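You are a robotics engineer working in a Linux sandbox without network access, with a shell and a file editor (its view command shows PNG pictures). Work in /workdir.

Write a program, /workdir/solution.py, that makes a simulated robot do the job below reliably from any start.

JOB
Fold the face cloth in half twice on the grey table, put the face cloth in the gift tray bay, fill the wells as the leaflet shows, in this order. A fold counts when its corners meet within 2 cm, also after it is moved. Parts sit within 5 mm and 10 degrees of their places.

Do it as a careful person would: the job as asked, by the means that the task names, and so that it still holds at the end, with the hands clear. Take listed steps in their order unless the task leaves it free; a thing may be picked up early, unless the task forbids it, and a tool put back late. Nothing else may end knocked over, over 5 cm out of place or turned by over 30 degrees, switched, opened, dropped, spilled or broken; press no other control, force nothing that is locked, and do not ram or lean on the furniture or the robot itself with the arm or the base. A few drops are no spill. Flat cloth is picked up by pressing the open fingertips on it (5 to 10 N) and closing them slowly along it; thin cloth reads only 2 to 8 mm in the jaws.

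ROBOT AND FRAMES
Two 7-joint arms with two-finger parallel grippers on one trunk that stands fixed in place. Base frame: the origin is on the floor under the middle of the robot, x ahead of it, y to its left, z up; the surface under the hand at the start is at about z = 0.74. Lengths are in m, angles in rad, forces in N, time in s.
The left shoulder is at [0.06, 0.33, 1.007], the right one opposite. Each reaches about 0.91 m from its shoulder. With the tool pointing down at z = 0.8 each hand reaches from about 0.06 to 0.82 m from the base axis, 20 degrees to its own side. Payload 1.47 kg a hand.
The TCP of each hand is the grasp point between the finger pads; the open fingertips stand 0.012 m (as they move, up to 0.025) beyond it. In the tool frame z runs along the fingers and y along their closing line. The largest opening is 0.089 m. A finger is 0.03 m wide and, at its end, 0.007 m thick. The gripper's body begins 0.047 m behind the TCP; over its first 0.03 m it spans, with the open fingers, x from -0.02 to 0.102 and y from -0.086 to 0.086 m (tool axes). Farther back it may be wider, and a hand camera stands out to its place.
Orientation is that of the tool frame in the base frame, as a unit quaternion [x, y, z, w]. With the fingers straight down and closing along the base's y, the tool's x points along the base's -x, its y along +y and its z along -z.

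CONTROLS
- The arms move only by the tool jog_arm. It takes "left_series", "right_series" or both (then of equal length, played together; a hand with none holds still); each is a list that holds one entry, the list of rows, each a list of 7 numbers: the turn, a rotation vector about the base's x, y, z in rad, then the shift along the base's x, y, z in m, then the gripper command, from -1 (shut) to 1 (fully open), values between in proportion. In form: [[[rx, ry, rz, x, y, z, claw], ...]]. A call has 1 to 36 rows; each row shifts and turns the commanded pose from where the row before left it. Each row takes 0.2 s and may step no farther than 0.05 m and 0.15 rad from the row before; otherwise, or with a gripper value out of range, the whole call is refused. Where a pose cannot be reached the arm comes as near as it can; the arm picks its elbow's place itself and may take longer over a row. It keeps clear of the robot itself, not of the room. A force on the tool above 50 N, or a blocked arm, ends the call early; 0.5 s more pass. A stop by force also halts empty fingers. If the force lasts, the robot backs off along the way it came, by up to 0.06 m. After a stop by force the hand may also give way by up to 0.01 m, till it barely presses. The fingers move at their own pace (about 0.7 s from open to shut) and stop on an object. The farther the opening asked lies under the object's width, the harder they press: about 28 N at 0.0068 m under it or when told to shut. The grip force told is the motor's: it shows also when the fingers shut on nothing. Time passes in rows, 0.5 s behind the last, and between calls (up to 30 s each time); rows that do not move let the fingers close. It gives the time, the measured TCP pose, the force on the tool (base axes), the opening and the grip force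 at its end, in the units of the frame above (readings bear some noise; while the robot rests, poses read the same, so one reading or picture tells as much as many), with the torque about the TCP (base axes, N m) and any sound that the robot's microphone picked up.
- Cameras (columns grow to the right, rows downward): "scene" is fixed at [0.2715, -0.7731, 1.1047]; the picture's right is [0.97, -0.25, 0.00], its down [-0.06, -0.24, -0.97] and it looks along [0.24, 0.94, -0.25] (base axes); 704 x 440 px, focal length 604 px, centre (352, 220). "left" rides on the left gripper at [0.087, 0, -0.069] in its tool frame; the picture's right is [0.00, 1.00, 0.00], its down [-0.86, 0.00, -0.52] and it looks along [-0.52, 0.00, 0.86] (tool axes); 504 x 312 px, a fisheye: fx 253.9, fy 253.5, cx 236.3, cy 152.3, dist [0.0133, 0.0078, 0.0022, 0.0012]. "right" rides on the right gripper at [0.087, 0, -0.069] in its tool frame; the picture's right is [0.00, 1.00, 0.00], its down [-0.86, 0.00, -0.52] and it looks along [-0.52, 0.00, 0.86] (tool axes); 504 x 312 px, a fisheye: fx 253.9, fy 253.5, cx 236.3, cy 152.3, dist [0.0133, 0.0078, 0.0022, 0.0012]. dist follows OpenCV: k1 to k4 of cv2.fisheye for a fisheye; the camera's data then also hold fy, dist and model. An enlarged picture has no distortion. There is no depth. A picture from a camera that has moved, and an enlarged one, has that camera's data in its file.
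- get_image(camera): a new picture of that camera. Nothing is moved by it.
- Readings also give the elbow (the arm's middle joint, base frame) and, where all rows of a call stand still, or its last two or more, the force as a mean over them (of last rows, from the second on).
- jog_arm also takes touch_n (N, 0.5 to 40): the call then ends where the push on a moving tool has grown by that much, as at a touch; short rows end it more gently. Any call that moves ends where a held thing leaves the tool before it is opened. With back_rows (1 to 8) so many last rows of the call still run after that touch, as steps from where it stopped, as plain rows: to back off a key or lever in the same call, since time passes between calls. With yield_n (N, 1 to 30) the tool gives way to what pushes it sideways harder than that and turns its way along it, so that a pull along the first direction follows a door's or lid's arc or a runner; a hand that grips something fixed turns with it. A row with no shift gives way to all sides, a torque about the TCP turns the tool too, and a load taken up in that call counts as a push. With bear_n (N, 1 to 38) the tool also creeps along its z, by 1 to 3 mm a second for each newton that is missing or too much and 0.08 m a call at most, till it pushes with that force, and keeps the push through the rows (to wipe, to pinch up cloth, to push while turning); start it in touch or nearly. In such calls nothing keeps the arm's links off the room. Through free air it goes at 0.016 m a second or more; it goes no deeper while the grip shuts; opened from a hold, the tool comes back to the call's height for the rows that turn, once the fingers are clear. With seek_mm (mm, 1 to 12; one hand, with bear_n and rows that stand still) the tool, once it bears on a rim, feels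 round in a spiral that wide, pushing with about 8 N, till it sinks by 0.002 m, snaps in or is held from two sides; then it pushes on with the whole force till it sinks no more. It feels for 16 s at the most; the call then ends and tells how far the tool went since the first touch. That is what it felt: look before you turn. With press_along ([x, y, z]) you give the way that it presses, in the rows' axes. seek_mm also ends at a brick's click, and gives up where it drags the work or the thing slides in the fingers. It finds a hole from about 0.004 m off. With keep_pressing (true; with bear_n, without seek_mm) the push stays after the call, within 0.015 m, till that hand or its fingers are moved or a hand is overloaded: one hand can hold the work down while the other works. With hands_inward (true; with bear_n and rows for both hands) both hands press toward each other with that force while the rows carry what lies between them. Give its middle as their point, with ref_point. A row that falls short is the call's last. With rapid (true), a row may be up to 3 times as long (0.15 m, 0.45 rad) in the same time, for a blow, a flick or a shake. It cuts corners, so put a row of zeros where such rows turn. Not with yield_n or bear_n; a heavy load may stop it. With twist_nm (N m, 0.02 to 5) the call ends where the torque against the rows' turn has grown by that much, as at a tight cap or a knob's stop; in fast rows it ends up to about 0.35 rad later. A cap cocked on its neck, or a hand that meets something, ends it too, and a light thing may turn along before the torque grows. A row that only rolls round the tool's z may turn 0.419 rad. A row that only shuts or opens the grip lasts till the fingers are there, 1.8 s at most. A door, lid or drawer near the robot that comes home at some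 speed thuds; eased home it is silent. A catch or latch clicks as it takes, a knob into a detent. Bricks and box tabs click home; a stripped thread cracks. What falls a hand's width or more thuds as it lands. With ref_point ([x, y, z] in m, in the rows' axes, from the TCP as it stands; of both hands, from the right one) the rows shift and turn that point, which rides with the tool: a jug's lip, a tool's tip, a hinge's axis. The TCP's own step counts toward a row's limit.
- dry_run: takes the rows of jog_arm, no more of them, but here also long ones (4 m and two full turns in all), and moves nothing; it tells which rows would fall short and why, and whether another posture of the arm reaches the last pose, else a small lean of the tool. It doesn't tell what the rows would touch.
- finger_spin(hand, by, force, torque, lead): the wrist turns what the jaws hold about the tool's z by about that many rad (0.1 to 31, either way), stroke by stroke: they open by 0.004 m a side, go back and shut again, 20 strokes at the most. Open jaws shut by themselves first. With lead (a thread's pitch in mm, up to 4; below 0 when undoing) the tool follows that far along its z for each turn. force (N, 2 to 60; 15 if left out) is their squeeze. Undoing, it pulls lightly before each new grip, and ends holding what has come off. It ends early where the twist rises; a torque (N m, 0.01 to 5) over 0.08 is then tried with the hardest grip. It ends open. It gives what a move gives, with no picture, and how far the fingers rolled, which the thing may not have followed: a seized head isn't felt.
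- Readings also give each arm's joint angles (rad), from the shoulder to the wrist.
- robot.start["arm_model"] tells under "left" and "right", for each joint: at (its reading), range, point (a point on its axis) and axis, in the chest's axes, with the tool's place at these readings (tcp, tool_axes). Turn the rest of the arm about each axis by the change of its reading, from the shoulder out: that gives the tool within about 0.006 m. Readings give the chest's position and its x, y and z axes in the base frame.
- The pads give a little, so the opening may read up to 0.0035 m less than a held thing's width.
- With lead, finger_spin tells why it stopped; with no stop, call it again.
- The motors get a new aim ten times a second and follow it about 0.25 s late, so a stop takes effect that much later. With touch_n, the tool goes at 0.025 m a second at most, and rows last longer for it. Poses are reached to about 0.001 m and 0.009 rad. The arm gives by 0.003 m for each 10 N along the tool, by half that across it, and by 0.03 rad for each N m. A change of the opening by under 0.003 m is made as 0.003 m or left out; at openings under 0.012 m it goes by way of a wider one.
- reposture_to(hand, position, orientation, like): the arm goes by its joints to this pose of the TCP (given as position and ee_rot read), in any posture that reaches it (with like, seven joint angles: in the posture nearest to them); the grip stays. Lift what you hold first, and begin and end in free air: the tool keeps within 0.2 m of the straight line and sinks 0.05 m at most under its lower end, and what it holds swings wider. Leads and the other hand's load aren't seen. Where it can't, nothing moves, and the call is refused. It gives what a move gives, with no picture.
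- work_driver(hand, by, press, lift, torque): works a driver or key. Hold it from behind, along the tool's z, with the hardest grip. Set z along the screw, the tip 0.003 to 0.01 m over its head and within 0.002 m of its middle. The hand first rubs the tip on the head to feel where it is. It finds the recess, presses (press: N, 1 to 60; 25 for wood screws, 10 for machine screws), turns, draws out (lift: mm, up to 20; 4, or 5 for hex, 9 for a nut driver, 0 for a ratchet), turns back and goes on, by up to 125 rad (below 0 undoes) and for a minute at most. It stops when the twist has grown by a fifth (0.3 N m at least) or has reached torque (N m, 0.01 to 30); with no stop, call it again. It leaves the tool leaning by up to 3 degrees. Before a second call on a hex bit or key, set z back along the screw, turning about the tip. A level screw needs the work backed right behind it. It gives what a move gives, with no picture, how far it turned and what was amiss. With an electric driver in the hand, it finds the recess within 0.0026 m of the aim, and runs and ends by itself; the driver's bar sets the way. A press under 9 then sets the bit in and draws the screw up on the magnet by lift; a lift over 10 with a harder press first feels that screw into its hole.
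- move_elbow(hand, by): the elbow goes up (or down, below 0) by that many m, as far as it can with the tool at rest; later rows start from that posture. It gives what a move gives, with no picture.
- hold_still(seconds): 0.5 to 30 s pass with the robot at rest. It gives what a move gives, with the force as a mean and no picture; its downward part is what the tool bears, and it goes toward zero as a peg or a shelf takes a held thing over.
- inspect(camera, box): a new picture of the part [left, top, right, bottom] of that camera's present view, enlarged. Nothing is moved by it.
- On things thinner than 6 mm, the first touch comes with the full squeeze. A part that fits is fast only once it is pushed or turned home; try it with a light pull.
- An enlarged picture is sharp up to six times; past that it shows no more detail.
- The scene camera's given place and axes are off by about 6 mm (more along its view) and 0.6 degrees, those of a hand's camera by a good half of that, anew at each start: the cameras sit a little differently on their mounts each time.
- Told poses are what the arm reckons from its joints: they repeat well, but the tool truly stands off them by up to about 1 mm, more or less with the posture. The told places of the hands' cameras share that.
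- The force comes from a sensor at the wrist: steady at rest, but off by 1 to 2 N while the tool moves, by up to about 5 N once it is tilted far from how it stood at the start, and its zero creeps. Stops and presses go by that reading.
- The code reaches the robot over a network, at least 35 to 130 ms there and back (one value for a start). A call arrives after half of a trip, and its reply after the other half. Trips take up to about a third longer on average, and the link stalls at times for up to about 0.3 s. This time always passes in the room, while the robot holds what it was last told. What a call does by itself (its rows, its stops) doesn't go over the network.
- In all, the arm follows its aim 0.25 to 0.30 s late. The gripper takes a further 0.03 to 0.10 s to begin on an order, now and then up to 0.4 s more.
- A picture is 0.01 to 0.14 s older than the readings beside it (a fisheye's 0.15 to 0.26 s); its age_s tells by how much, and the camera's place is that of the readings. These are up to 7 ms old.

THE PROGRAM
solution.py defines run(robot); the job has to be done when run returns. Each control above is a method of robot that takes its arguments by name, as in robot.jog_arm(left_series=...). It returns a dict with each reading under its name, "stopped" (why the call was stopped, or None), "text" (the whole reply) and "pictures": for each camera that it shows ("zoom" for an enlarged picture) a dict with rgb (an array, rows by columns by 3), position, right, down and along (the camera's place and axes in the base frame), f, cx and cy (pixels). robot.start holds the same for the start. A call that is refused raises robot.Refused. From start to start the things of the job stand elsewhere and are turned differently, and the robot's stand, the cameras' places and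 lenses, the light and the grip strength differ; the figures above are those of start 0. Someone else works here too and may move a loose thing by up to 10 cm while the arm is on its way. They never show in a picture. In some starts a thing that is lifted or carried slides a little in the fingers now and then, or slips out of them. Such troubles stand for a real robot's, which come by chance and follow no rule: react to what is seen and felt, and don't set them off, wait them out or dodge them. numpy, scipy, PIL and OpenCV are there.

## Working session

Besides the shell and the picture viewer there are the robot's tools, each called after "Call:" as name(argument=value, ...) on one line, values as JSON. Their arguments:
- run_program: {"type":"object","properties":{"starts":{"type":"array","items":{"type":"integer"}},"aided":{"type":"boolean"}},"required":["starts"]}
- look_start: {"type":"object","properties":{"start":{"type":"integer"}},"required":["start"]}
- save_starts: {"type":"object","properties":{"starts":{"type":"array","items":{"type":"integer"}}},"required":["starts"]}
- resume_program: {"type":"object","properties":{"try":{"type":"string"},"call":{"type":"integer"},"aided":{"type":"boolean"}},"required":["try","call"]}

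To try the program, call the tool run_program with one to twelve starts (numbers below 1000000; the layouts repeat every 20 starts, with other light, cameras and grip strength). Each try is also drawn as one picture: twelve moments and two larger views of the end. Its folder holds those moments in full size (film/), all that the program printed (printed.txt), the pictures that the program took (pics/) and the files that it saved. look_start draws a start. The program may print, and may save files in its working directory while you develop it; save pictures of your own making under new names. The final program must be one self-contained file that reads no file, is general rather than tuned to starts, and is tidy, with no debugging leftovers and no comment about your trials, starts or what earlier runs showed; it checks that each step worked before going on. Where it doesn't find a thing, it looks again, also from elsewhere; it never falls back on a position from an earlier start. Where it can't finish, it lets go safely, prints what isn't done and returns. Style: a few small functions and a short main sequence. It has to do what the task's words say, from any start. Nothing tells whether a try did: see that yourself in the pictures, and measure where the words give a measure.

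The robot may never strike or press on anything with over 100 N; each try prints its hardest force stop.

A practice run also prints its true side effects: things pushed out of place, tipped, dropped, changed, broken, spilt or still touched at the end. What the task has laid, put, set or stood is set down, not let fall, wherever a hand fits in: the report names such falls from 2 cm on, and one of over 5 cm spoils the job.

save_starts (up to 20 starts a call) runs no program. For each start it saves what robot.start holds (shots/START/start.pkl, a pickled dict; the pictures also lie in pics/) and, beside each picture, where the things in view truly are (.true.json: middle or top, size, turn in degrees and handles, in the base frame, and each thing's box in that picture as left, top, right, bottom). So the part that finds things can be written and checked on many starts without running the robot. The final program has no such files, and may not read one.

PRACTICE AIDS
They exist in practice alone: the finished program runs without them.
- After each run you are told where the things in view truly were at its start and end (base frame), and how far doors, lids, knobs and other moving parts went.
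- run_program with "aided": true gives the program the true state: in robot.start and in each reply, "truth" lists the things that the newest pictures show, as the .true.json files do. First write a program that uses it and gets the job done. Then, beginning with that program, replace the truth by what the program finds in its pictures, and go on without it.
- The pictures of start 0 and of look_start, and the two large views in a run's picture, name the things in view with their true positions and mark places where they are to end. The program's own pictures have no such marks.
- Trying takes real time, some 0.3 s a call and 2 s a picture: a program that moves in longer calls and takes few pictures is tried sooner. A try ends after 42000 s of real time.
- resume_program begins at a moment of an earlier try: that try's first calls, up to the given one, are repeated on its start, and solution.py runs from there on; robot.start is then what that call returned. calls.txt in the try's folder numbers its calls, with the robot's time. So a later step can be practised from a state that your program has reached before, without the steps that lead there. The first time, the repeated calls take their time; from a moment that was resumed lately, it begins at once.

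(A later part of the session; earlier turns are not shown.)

View /workdir/runs/053_start1003/film.png

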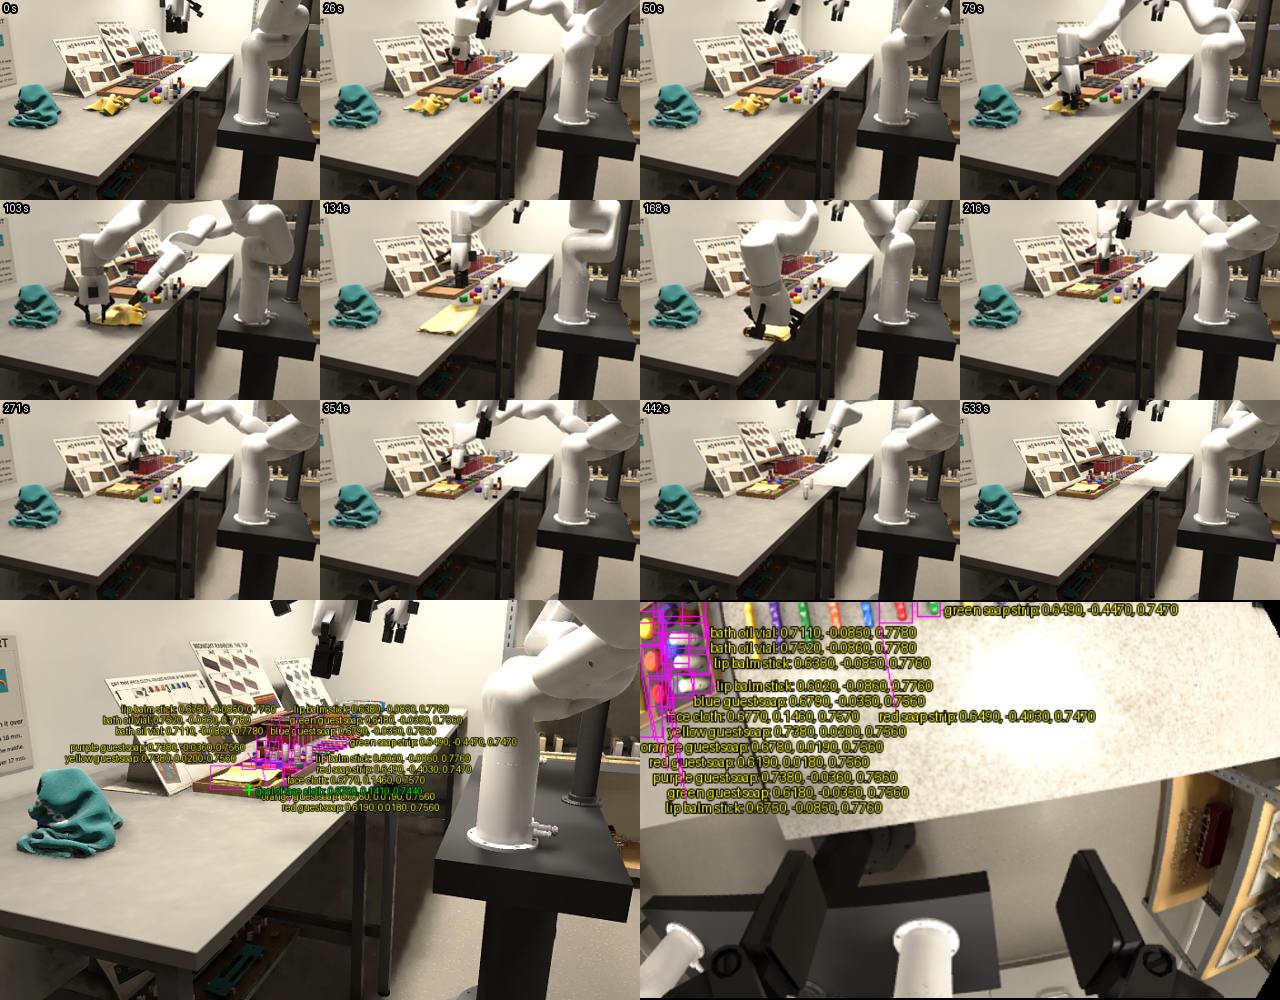

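```bash
cd /workdir; ls src; wc -l src/*; cat judge.py; python j053.py; cat src/f_cloth.py
```

```text
a_head.py
b_arms.py
c_see.py
d_scene.py
e_parts.py
e_stray.py
f_cloth.py
z_main.py
  156 src/a_head.py
  116 src/b_arms.py
  128 src/c_see.py
  195 src/d_scene.py
  251 src/e_parts.py
  317 src/e_stray.py
  461 src/f_cloth.py
   59 src/z_main.py
 1683 total
import numpy as np
W=[(.06,-.122),(0,-.122),(-.06,-.122),(.06,-.177),(0,-.177),(-.06,-.177)]; V=[(.034,-.2262),(.074,-.2262)]; B=[(-.076,-.2262),(-.04,-.2262),(-.004,-.2262)]
def judge(s,bay,mid,corners,parts):
    c=np.array(corners).reshape(4,2); p=np.array(parts).reshape(11,2)-bay
    sp=np.linalg.norm(c[:,None]-c[None],axis=2).max()
    e=[np.linalg.norm(p[i]-np.array(W[i])*1000) for i in range(6)]+[np.linalg.norm(p[6:8]-np.array(v)*1000,axis=1).min() for v in V]+[np.linalg.norm(p[8:]-np.array(v)*1000,axis=1).min() for v in B]
    print(s,'corners %.1f mm'%sp,'top-bottom',c[1]-c[0],'cloth off bay middle %.0f'%np.linalg.norm(np.subtract(mid,bay)),'worst part %.1f mm'%max(e),'OK' if sp<20 and max(e)<5 else 'FAIL')
1000 corners 14.1 mm top-bottom [-2 -7] cloth off bay middle 1 worst part 1.4 mm OK
1001 corners 14.0 mm top-bottom [-5 -6] cloth off bay middle 7 worst part 2.2 mm OK
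1002 corners 15.3 mm top-bottom [-2  3] cloth off bay middle 3 worst part 1.4 mm OK
1003 corners 20.2 mm top-bottom [  8 -13] cloth off bay middle 5 worst part 1.4 mm FAIL
1004 corners 13.3 mm top-bottom [-4 -6] cloth off bay middle 5 worst part 1.4 mm OK
1005 corners 14.0 mm top-bottom [ 1 -2] cloth off bay middle 4 worst part 2.0 mm OK
1006 corners 17.7 mm top-bottom [0 4] cloth off bay middle 6 worst part 1.4 mm OK
1007 corners 18.0 mm top-bottom [-8  5] cloth off bay middle 3 worst part 2.0 mm OK
1008 corners 14.6 mm top-bottom [-4  0] cloth off bay middle 6 worst part 1.6 mm OK
1009 corners 19.0 mm top-bottom [-8  7] cloth off bay middle 2 worst part 2.1 mm OK
1010 corners 13.0 mm top-bottom [-5  1] cloth off bay middle 3 worst part 1.4 mm OK
1011 corners 18.6 mm top-bottom [ 3 -9] cloth off bay middle 6 worst part 1.6 mm OK


# ---------------------------------------------------------------- seeing the cloth

SIDE = 0.275
Corner = namedtuple("Corner", "at inward index doubt")
Cloth = namedtuple("Cloth", "outline middle along length width folds ragged")


def is_yellow(rgb, card):
    """The cloth's yellow. Glare washes it out, so pale yellow counts too, except where it may be the tray's card."""
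    red, green, blue = np.moveaxis(np.nan_to_num(rgb), 2, 0)
    strong = np.where(card, green - blue > 0.26 * (green + 10), red - blue > np.where(green > 238, 30, 0.28 * (red + 10)))
    return strong & (green - blue > 0.62 * (red - blue)) & (green - blue < 1.5 * (red - blue))


def cloth_outline(picture, near, within, z=TABLE + 0.004, tray=None):
    """The outline of the largest yellow patch: anticlockwise, a point for each mm. None if there is no large one."""
    xy = grid(near, within)
    yellow = is_yellow(colours(picture, xy, z), tray is not None and off_tray(tray, xy) < 0.012)
    mask = cv2.morphologyEx(yellow.astype(np.uint8), cv2.MORPH_CLOSE, np.ones((3, 3)))
    contour = max(cv2.findContours(mask, cv2.RETR_EXTERNAL, cv2.CHAIN_APPROX_NONE)[0], key=cv2.contourArea, default=None)
    if contour is None or cv2.contourArea(contour) < 3000:
        return None
    line = gaussian_filter1d(xy[contour[:, 0, 1], contour[:, 0, 0]], 1.5, axis=0, mode="wrap")
    line = line[::int(np.sign(cross(line, np.roll(line, -1, 0)).sum()))]
    length = np.cumsum(dist(line, np.roll(line, 1, 0)))
    return np.transpose([np.interp(np.arange(0, length[-1], MM), length, c, period=length[-1]) for c in line.T])


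def straight(points):
    """Middle, direction and roughness of a run of points."""
    middle = points.mean(0)
    _, spread, axes = np.linalg.svd(points - middle, full_matrices=False)
    return middle, axes[0] * np.sign(axes[0] @ (points[-1] - points[0])), spread[1] / np.sqrt(len(points))


def find_corners(outline):
    """The corners of an outline. The cloth's own are sharp and square with straight sides: they leave little doubt."""
    def opening(u, v):
        return np.degrees(np.arctan2(cross(u, v), (u * v).sum(-1))) % 360

    angles = opening(np.roll(outline, -18, 0) - outline, np.roll(outline, 18, 0) - outline)
    corners = []
    for index in np.flatnonzero((angles < 135) & (-angles == maximum_filter1d(-angles, 31, mode="wrap"))):
        (p, u, rough_u), (q, v, rough_v) = (straight(outline[(index + way * np.arange(6, 45)) % len(outline)]) for way in (1, -1))
        if 25 < opening(u, v) < 150:
            tip = p + u * cross(q - p, v) / cross(u, v)
            blunt = dist(outline, tip).min()
            doubt = abs(opening(u, v) - 90) / 15 + blunt / 0.004 + max(rough_u, rough_v) / MM
            corners.append(Corner(tip if blunt < 0.006 else outline[index], heading(u + v), index, doubt))
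    return corners


def corner_near(outline, xy, within):
    corners = [c for c in find_corners(outline) if dist(c.at, xy) < within] if outline is not None else []
    return min(corners, key=lambda c: c.doubt, default=None)


def askew(right, left):
    """By how much each of two corners is turned from lying square to the line between them."""
    angle = heading(left.at - right.at)
    return {"right": wrap(right.inward - angle - 45), "left": wrap(left.inward - angle - 135)}


def corner_pair(outline):
    """Two of the cloth's own corners with their whole edge lying open, the cloth to the left of it; or None."""
    corners = [c for c in find_corners(outline) if c.doubt < 2.6]
    pairs = []
    for a, b in permutations(corners, 2):
        length, angle = (b.index - a.index) % len(outline) * MM, heading(b.at - a.at)
        if 0.7 * SIDE < length < 1.15 * SIDE and dist(a.at, b.at) > 0.6 * SIDE and max(map(abs, askew(a, b).values())) < 55:
            pairs.append((a.doubt + b.doubt + abs(wrap(angle - 80)) / 45 + abs(length - SIDE) / 0.04, a, b))
    return min(pairs, key=lambda pair: pair[0])[1:] if pairs else None


def inner_edge(picture, outline):
    """How far inside its outline the cloth shows the dark edge of a layer."""
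    xy = grid(outline.mean(0), 0.18)
    light = np.nan_to_num(colours(picture, xy, TABLE + 0.015))[..., :2].mean(2)
    dark = light < 0.94 * cv2.morphologyEx(light, cv2.MORPH_CLOSE, np.ones((9, 9))) - 1
    inside = cv2.fillPoly(np.zeros(dark.shape, np.uint8), [np.rint((outline - xy[0, 0]) / MM).astype(np.int32)[:, ::-1]], 1)
    return np.sort(cv2.distanceTransform(inside, cv2.DIST_L2, 3) * dark, axis=None)[-25] * MM


def as_cloth(picture, outline, along):
    """The rectangle that the cloth fits, its length about `along` if it is square, and how often it is folded."""
    steps = np.roll(outline, -10, 0) - outline
    angle = np.degrees(np.angle(np.sum((steps[:, 0] + 1j * steps[:, 1]) ** 4))) / 4
    angle += 90 * np.round(wrap(along - angle) / 90)
    axes = toward(np.array([angle, angle + 90]))
    low, high = np.percentile(outline @ axes.T, [6, 94], axis=0)
    length, width = high - low
    if width > 1.5 * length:
        return as_cloth(picture, outline, (angle + 90) % 180)
    filled = cross(outline, np.roll(outline, -1, 0)).sum() / 2 / np.prod(np.ptp(outline @ axes.T, axis=0))
    fits = [filled > 0.85 and abs(length - SIDE / folds) < 0.022 and abs(width - SIDE / 2) < 0.018 for folds in (1, 2)]
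    return Cloth(outline, (low + high) / 2 @ axes, angle, length, width, int(np.dot(fits, (1, 2))), inner_edge(picture, outline) > 0.028)


def look_at_cloth(scene, near, along):
    """The cloth as seen from straight above. It is looked for round `near`, then further afield."""
    scene.arms.asked["left"] = OPEN
    for spot in (near, (0.5, 0.4), (0.55, 0.1), (0.65, 0.3), (0.5, -0.1)):
        for _ in range(3):
            picture = scene.arms.look("left", at_height(spot, TABLE), outward("left", spot) / 2, 0.42, 0.28, 25, 5)
            outline = cloth_outline(picture, spot, 0.27, TABLE + 0.01, scene.tray)
            if outline is None:
                break
            if abs(outline - spot).max() < 0.23:
                scene.note_cloth(outline)
                return as_cloth(picture, outline, along)
            spot = (outline.min(0) + outline.max(0)) / 2
    raise Trouble("the face cloth was not found")


# ---------------------------------------------------------------- folding the cloth

CORNER_INSET, CORNER_GAP, HELD_SIDE = 0.02, 0.04, 0.238
CORNER_LEAN = {"left": 0, "right": 30}
# Where a held corner is let go, from the one below it: how far back, how much more per degree that it lay askew, how far inward.
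CORNER_GOAL = {"left": (0.024, 0.00025, 0.010), "right": (0.0275, -0.0006, 0.023)}
# Where the strip's right end is pinched and let go, from its middle: along it, and toward its far side.
END_GRIP, END_GOAL, END_GAP = (-0.1135, 0.0), (0.079, 0.0025), 0.044
CLOTH_PATIENCE = 900  # s; after that the wells are filled, whether the cloth lies in the bay or not
BRINK = 0.033  # how far from the table's edge the folded cloth's middle lies when its open side juts out


def pinch(arms, hand, xy, turn, gap, force=7, top=0.012):
    """Presses the open fingertips on the cloth and closes them along it. Tells whether cloth is in the jaws."""
    arms.move({hand: [fingers_at(xy, top + 0.03, turn, gap), fingers_at(xy, top, turn, gap), Via()]})
    arms.move({hand: [fingers_at(xy, -0.01, turn, gap)]}, touch_n=5)
    arms.move({hand: [Via(), Via(opening=0.0), Via()]}, bear_n=force, press_along=[0, 0, -1])
    return has_cloth(arms, hand)


def has_cloth(arms, hand):
    return arms.width(hand) > 0.0012


def release(arms, hands, gap):
    arms.move({hand: [Via(opening=gap), Via(), Via(arms.pose(hand)[0] + 0.09 * UP)] for hand in hands})


def release_toward(arms, angle, sweep=0.0):
    """Opens the left pinch toward an angle, where the cloth ends. The rear finger stays: it would drag the cloth back."""
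    stages = ((0, 0, 0.014), (0.007, 0, None), (0.014, 0, 0.029), (0.021, 0, 0.044), (0.021, 0, 0.056), (0.021, 0.005, None),
              (0.021 + sweep, 0.012, None), (0.021 + sweep, 0.08, None))
    tcp, _ = arms.pose("left")
    arms.move({"left": [Via(tcp + at_height(shift * toward(angle), rise), None, gap) for shift, rise, gap in stages]}, step=0.025)


def drag(scene, outline, about, shift, twist):
    """Slides the cloth by its leading part, so that the point `about` moves by `shift` and the rest trails flat."""
    arms, contour = scene.arms, outline.astype(np.float32)
    spots = grid(outline.mean(0), 0.15)[::5, ::5].reshape(-1, 2)
    depth = np.array([cv2.pointPolygonTest(contour, tuple(spot), True) for spot in spots])
    start = spots[((spots - about) @ unit(shift) - 3 * np.maximum(0.035 - depth, 0)).argmax()]
    end = about + shift + dist(start, about) * toward(heading(start - about) + twist)
    end[0] = max(end[0], scene.edge + 0.04)
    facing = heading(end - start) % 180 - 90
    turn = reaching("left", start, 0, facing)
    arms.travel(left=fingers_at(start, 0.12, turn, 0.05))
    if pinch(arms, "left", start, turn, 0.05, top=0.04):
        arms.move({"left": [fingers_at(start + 0.1 * (end - start), 0.03, turn),
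                            fingers_at(end, 0.025, reaching("left", end, 0, facing + twist))]}, step=0.035)
    release(arms, ["left"], 0.05)
    return outline.mean(0) + end - start


def shake_out(scene, outline, start):
    """Hangs the cloth from its likeliest corner and trails it over the table, which brings other corners to light."""
    arms, middle = scene.arms, outline.mean(0)
    tip = outline[dist(outline, middle).argmax()]
    corners = [c for c in find_corners(outline) if c.at[0] > scene.edge + 0.01 and off_tray(scene.tray, c.at) > 0.03]
    corner = min(corners + [Corner(tip, heading(middle - tip), 0, 9)], key=lambda c: c.doubt)
    xy = corner.at + CORNER_INSET * toward(corner.inward)
    turn = reaching("left", xy, 0, corner.inward % 180 - 90)
    arms.travel(left=fingers_at(xy, 0.12, turn, CORNER_GAP))
    if pinch(arms, "left", xy, turn, CORNER_GAP, top=0.03):
        stations = (((-0.03, 0), 0.36), ((-0.02, 0.1), 0.27), ((0.01, 0.22), 0.13), ((0.04, 0.33), 0.015))
        way = [fingers_at(xy, 0.05, turn), fingers_at((xy + middle) / 2, 0.25, turn)]
        arms.move({"left": way + [fingers_at(start + shift, height, tool(-15)) for shift, height in stations]}, step=0.04)
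    release(arms, ["left"], CORNER_GAP)
    return start + [0, 0.15]


def corner_turn(hand, xy, height, angle=90, lean=0):
    """How a hand stands at its end of an edge that runs at `angle`: it closes along its corner's diagonal."""
    return reaching(hand, xy, height, angle - (135 if hand == "left" else 45), max(lean, CORNER_LEAN[hand]))


def corner_hold(hand, xy, height, angle=90, lean=0, opening=None):
    return fingers_at(xy, height, corner_turn(hand, xy, height, angle, lean), opening)


def can_take(scene, right, left, askew=30):
    angle = heading(left.at - right.at)
    return (abs(wrap(angle - 85)) < askew and off_tray(scene.tray, right.at) > 0.04 and
            all(corner.at[0] > scene.edge + 0.02 and
                facing_and_lean(corner_turn(hand, corner.at + CORNER_INSET * toward(corner.inward), 0, angle))[1] < 50
                for hand, corner in (("right", right), ("left", left))))


def spreading_pair(scene, outline, start):
    """Two places by which to spread the cloth out: the ends of a long straight stretch of its far side, corners if may be."""
    steps = np.roll(outline, -10, 0) - np.roll(outline, 10, 0)
    places = find_corners(outline) + [Corner(outline[i], heading(steps[i]) + 90, i, 4) for i in range(0, len(outline), 15)]

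    def merit(pair):
        a, b = pair
        stretch = np.roll(outline, -a.index, 0)[:(b.index - a.index) % len(outline) + 1]
        bulge = abs(cross(stretch - a.at, unit(b.at - a.at))).max()
        return dist(a.at, b.at) - 4 * bulge - 0.015 * (min(a.doubt, 4) + min(b.doubt, 4)) + 0.3 * (a.at[0] + b.at[0])

    pairs = [(a, b) for a, b in permutations(places, 2) if dist(a.at, b.at) > 0.15 and start[1] - 0.045 < a.at[1] < b.at[1]]
    return next((pair for pair in sorted(pairs, key=merit, reverse=True) if can_take(scene, *pair, 55)), None)


def take_corners(arms, right, left):
    """Pinches up a corner with each hand, after a close look at it. Tells whether both are held."""
    corners, angle = {"right": right, "left": left}, heading(left.at - right.at)
    arms.travel(**{hand: corner_hold(hand, c.at, 0.14, angle, opening=CORNER_GAP) for hand, c in corners.items()})
    arms.move({hand: [corner_hold(hand, c.at + CORNER_INSET * toward(c.inward), 0.055, angle, opening=CORNER_GAP), Via()]
               for hand, c in corners.items()})
    for hand, corner in corners.items():
        picture = arms.picture(hand, at_height(corner.at, TABLE), 0.08)
        corner = corner_near(cloth_outline(picture, corner.at, 0.1), corner.at, 0.02) or corner
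        xy = corner.at + CORNER_INSET * toward(corner.inward)
        if not pinch(arms, hand, xy, corner_turn(hand, xy, 0, angle), CORNER_GAP):
            return False
    return True


def abreast(start, span, *stations, lean=0):
    """The ways of both hands, `span` apart, through stations given as (distance ahead of `start`, height)."""
    return {hand: [corner_hold(hand, start + [x, span * (hand == "left")], height, lean=lean) for x, height in stations]
            for hand in SHOULDER}


def both_hold(arms):
    return all(has_cloth(arms, hand) for hand in SHOULDER)


def hang(arms, start, span):
    """Lifts the cloth with the hands `span` apart, then pulls it taut. Gives their distance."""
    rise = abreast(start, span, (0, 0.15), (0.03, 0.29))
    if arms.move({hand: [Via(arms.pose(hand)[0] + 0.03 * UP)] + way for hand, way in rise.items()}, step=0.04) or not both_hold(arms):
        return span
    before = arms.pose("left")[0]
    arms.move({"left": [Via(before + [0, 0.33 - span, 0])]}, touch_n=2)
    return span + arms.pose("left")[0][1] - before[1] - 0.005


def run_up(start):
    """How far ahead of `start` the hanging cloth is set down: trailing it from there unrolls its lower edge."""
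    return np.clip(0.84 - dist(start, SHOULDER["right"][:2]), 0, 0.11)


def lay_flat(arms, start, span):
    """Trails the hanging cloth over the table toward the robot and lets go: its far side comes to lie open."""
    far = run_up(start)
    arms.move(abreast(start, span, (far + 0.03, 0.32), (far + 0.02, 0.24), (far - 0.06, 0.18), (-0.105, 0.14 - far), (-0.11, 0.02)), step=0.03)
    release(arms, SHOULDER, CORNER_GAP)


def first_fold(arms, start, span, skews):
    """Lays the hanging cloth's lower half on the table and the held corners on its corners. Tells whether those showed."""
    far = run_up(start)
    arms.move(abreast(start, span, (far + 0.03, 0.3), (far + 0.04, 0.25), (-0.04, 0.21), (-0.11, 0.15), (-0.185, 0.085)), step=0.03)
    arms.move(abreast(start, span, (-0.14, 0.095), (-0.11, 0.09), (-0.11, 0.09), lean=15), step=0.03)
    lower = {}
    for hand in SHOULDER:
        xy = start + [0.015, span + 0.014 if hand == "left" else -0.014]
        corner = corner_near(cloth_outline(arms.picture(hand, at_height(xy, TABLE), 0.1), xy, 0.1), xy, 0.05)
        if corner is None or corner.at[0] < start[0] - 0.018 or not both_hold(arms):
            return False
        lower[hand] = corner.at
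    if abs(dist(*lower.values()) - SIDE) > 0.025:
        return False
    angle = heading(lower["left"] - lower["right"])
    ahead, inward = toward(angle - 90), {"right": toward(angle), "left": -toward(angle)}
    goal = {hand: lower[hand] - (back + max(rate * skews[hand], 0)) * ahead + inset * inward[hand]
            for hand, (back, rate, inset) in CORNER_GOAL.items()}
    excess = max(dist(*goal.values()) - span - 0.006, 0)
    arms.move({hand: [corner_hold(hand, goal[hand] + excess / 2 * inward[hand] - back * ahead, height, angle)
                      for back, height in ((0.025, 0.06), (0.005, 0.03), (0, 0.012))] for hand in goal}, step=0.025)
    release(arms, SHOULDER, 0.018)
    return True


def open_and_fold(scene, cloth, start, tries):
    """One step toward the first fold: drags the cloth within reach, shakes or spreads it out, or folds it. Gives its new place."""
    arms, corners = scene.arms, corner_pair(cloth.outline)
    ready = corners and can_take(scene, *corners)
    twist = corners and wrap(80 - heading(corners[1].at - corners[0].at))
    goal, right_end = start + [-0.01, -0.015], cloth.outline[cloth.outline[:, 1].argmin()]
    if corners and not ready and abs(twist) < 45 and tries % 3 < 2:
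        return drag(scene, cloth.outline, corners[0].at, goal - corners[0].at, twist)
    pair = corners if ready else spreading_pair(scene, cloth.outline, start)
    if pair is None and right_end[1] > goal[1] + 0.04 and tries % 3 < 2:
        return drag(scene, cloth.outline, right_end, goal - right_end, 0)
    if pair is None or (not ready and tries % 6 == 5):
        return shake_out(scene, cloth.outline, start)
    if take_corners(arms, *pair):
        span = hang(arms, start, min(0.75 * SIDE, dist(pair[0].at, pair[1].at) - 0.01))
        if not (ready and abs(span - HELD_SIDE) < 0.018 and both_hold(arms) and first_fold(arms, start, span, askew(*pair))):
            lay_flat(arms, start, span)
    else:
        release(arms, SHOULDER, CORNER_GAP)
    arms.travel(right=REST["right"])
    return start + [-0.02, 0.12]


def turn_over(arms, strip, turn):
    """Carries the pinched right end of the strip over its middle in an arc, and lets go on top of the left end."""
    start, end = strip.middle + np.array([END_GRIP, END_GOAL]) @ toward(strip.along - np.array([0, 90]))
    arms.move({"left": [fingers_at(start + (end - start) * (2 * s + 1 - np.cos(np.pi * s)) / 4,
                                   0.008 + 0.08 * np.sin(np.pi * s) + 0.02 * s, turn) for s in np.arange(1, 11) / 10]}, step=0.035)
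    release_toward(arms, strip.along, 0.035)


def second_fold(arms, strip):
    """Pinches both layers in the middle of the strip's right end, and turns that over onto the left end."""
    start, turn = strip.middle + END_GRIP[0] * toward(strip.along), reaching("left", strip.middle, 0.08, strip.along - 90)
    arms.travel(left=fingers_at(start, 0.1, turn, END_GAP))
    for force in (7, 9, 10):
        if pinch(arms, "left", start, turn, END_GAP + (force - 7) * 2 * MM, force) and arms.width("left") > 0.0076:
            return turn_over(arms, strip, turn)
        release_toward(arms, strip.along + 180)


def smooth(arms, square):
    """Brushes over the folded cloth toward its open side, which turns over an end that lies folded back."""
    ahead, turn = toward(square.along), reaching("left", square.middle, 0, square.along - 90)
    stations = ((-0.035, 0.1), (-0.035, 0.045), (-0.015, 0.029), (0.07, 0.027), (0.08, 0.09))
    way = [fingers_at(square.middle + shift * ahead, height, turn, 0.014) for shift, height in stations]
    arms.travel(left=way[0])
    arms.move({"left": way[1:]}, step=0.025)


def slide(arms, square, goal, facing, twist):
    """Slides the folded cloth under the open fingertips till its middle is at `goal`, and turns it by `twist`."""
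    turn, there = reaching("left", square.middle, 0, facing), reaching("left", goal, 0, facing + twist)
    arms.travel(left=fingers_at(square.middle, 0.12, turn, OPEN))
    arms.move({"left": [fingers_at(square.middle, 0.04, turn, OPEN), Via()]})
    arms.move({"left": [fingers_at(square.middle, -0.005, turn, OPEN)]}, touch_n=3)
    height = arms.pose("left")[0][2] - fingers_at(square.middle, 0, turn, OPEN).tcp[2]
    arms.move({"left": [fingers_at(goal, height, there, OPEN), Via()]}, step=0.025, swing=0.12, bear_n=3, press_along=[0, 0, -1])
    arms.move({"left": [Via(arms.pose("left")[0] + 0.07 * UP)]})


def overhang(arms, square):
    """How far the upper layers jut out beyond the lowest one at the brink. Seen from the side, their corners form steps."""
    corner = square.middle + np.array([square.length, square.width]) / 2 @ toward(square.along - np.array([0, 90]))
    picture = arms.look("left", at_height(corner, TABLE + 0.01), 90, 0.17, 0.045, -22, -62)
    yellow = cv2.medianBlur(is_yellow(colours(picture, grid(corner, 0.045), TABLE), False).astype(np.uint8), 3)
    profile = (yellow * np.arange(yellow.shape[1])).max(1)
    rises = np.diff(np.maximum(profile, profile.max() - 35))
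    return (np.flatnonzero(rises > 3).max(initial=0) - (rises > 0).argmax()) * MM


def lower_finger_at(xy, height, turn, opening=0.0):
    """The Via that puts the tip of a rolled hand's lower finger over xy, at a height above the table."""
    gap = max(opening, 0.01)
    return Via(at_height(xy, TABLE + height) + turn @ [0, gap / 2, -tip_length(gap)], turn, opening)


def take_open_side(scene, square):
    """Clamps all layers where the cloth's open side juts out over the table's edge. Tells whether they are held."""
    arms, turn = scene.arms, tool(90, 0, 60)
    xy = np.array([scene.edge - 0.006, (square.middle + toward(square.along) * square.length / 2)[1]])
    arms.travel(left=fingers_at(xy - [0.02, 0], 0.14, tool(90), 0.075))
    way = [lower_finger_at(xy - [back, 0], height, turn, 0.075) for back, height in ((0.05, 0.04), (0.05, -0.03), (0, -0.03), (0, -0.006))]
    if not arms.move({"left": way}, step=0.03) and arms.arrived("left", way[-1]):
        arms.move({"left": [lower_finger_at(xy, -0.003, turn, gap) for gap in (0.06, 0.045, 0.03, 0.015, 0, 0, 0)]})
        if arms.width("left") > 0.009:
            return True
    arms.move({"left": [way[-1], *way[1::-1], fingers_at(xy, 0.14, tool(90), 0.075)]}, step=0.03)
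    return False


def lay_down(arms, middle, along, roll):
    """Lays the clamped cloth down, its fold first. The less the hand is rolled, the more the top half ends drawn back."""
    here = arms.pose("left")[0][:2]

    def over(shift, height, most):
        xy, turn = middle + shift * toward(along), tool(along - 90, 0, min(roll, most))
        return within_reach("left", lower_finger_at(xy, height, turn), at_height(xy, TABLE + height))

    way = [lower_finger_at(here + [ahead, 0], height, tool(90, 0, angle))
           for ahead, height, angle in ((0.025, 0.04, 50), (0.055, 0.095, 35), (0.1, 0.15, 20))]
    way += [over(*station) for station in ((0.22, 0.15, 20), (-0.055, 0.145, 25), (-0.055, 0.145, 25))]
    if not arms.move({"left": way}, step=0.03) and has_cloth(arms, "left"):
        stations = ((-0.055, 0.115, 28), (-0.03, 0.095, 37), (0.003, 0.065, 46), (0.028, 0.04, 50), (0.033, 0.028, 50))
        arms.move({"left": [over(*station) for station in stations] + [Via()]}, step=0.025)
    tcp, turn = arms.pose("left")
    free = tcp + 0.013 * turn[:, 1]
    arms.move({"left": [Via(free, None, 0.036), Via(), Via(free - 0.05 * turn[:, 2]), Via(free - 0.06 * turn[:, 2] + 0.06 * UP)]}, step=0.02)


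def lift_from_brink(scene, square, spare):
    """Carries the cloth into the bay, or to a spare place if one laying would not bring its corners together. Gives where."""
    scene.note_tray()
    scene.arms.travel(right=REST["right"])
    jut = overhang(scene.arms, square)
    if not take_open_side(scene, square):
        return square.middle, square.along
    relay = jut > 0.0245 and scene.arms.now["time"] < CLOTH_PATIENCE - 150
    place = (spare, 90) if relay else (on_tray(scene.tray, BAY_MIDDLE), scene.tray[2] + 90)
    lay_down(scene.arms, *place, 20 if jut > 0.016 else 50)
    return place


def make_room(scene, start):
    """Accounts for all parts, drawing the cloth aside if one may be under it, and clears them off the folding place."""
    cloth = look_at_cloth(scene, start + [0.06, 0.04], 90)
    if scene.missing():
        scene.arms.travel(left=REST["left"])
        scene.note_parts(scene.overview() + scene.all_round(scene.tray[:2] + [-0.18, 0.28]))
    if scene.missing():
        scene.arms.travel(right=REST["right"])
        scene.lost = cloth.middle
        cloth = look_at_cloth(scene, drag(scene, cloth.outline, cloth.middle, np.array([-0.14, 0.1]), 20), 90)
    scene.arms.travel(left=REST["left"])
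    if scene.missing():
        attempt(scene.arms, tidy_up, scene)
    for _ in range(4):
        if not attempt(scene.arms, clear_away, scene, lambda xy, shape: start[1] - (0.06 if shape is SOAP else 0.12) - xy[..., 1]):
            attempt(scene.arms, tidy_up, scene)
    scene.arms.travel(right=REST["right"]._replace(opening=OPEN))
    return cloth.middle


def cloth_into_bay(scene):
    """Looks at the cloth and takes the step that is due, till it lies folded twice in the middle of the bay."""
    arms = scene.arms
    start = np.array([scene.edge + 0.145, scene.tray[1] + 0.355])
    near, along, smoothed, tries = make_room(scene, start), 90, False, 0
    while arms.now["time"] < CLOTH_PATIENCE:
        cloth = look_at_cloth(scene, near, along)
        near, along, bay = cloth.middle, cloth.along, on_tray(scene.tray, BAY_MIDDLE)
        brink = np.array([scene.edge + BRINK, min(0.58, start[1] + 0.39)])
        if cloth.folds == 2 and cloth.ragged and not smoothed:
            smooth(arms, cloth)
        elif cloth.folds == 0 or cloth.ragged:
            near, along, tries = open_and_fold(scene, cloth, start, tries), 90, tries + 1
        elif cloth.folds == 1:
            second_fold(arms, cloth)
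        elif dist(near, bay) < 0.014:
            arms.travel(left=REST["left"])
            return True
        elif dist(near, bay) < 0.06:
            slide(arms, cloth, bay, (along + 45) % 90 - 45, (scene.tray[2] - along + 45) % 90 - 45)
        elif abs(near[0] - brink[0]) > 0.005 or abs(near[1] - brink[1]) > 0.03 or abs(wrap(along - 180)) > 8:
            slide(arms, cloth, brink, along % 360 - 180, 180 - along % 360)
            near, along = brink, 180
        else:
            near, along = lift_from_brink(scene, cloth, start + [0.02, 0.12])
        smoothed = cloth.ragged
    raise Trouble("the face cloth would not fold")
```

```bash
cd /workdir; for s in 1000 1001 1002 1003 1004 1005 1006 1007 1008 1009 1010 1011; do echo "== $s"; cat runs/053_start$s/printed.txt | head -20; done; ls j0*.py; ls *.md *.txt 2>/dev/null
```

```text
== 1000
A carried part slipped out or met something.
== 1001
== 1002
== 1003
== 1004
A carried part slipped out or met something.
== 1005
== 1006
== 1007
== 1008
== 1009
== 1010
== 1011
j048.py
j053.py
old_carry.txt
```

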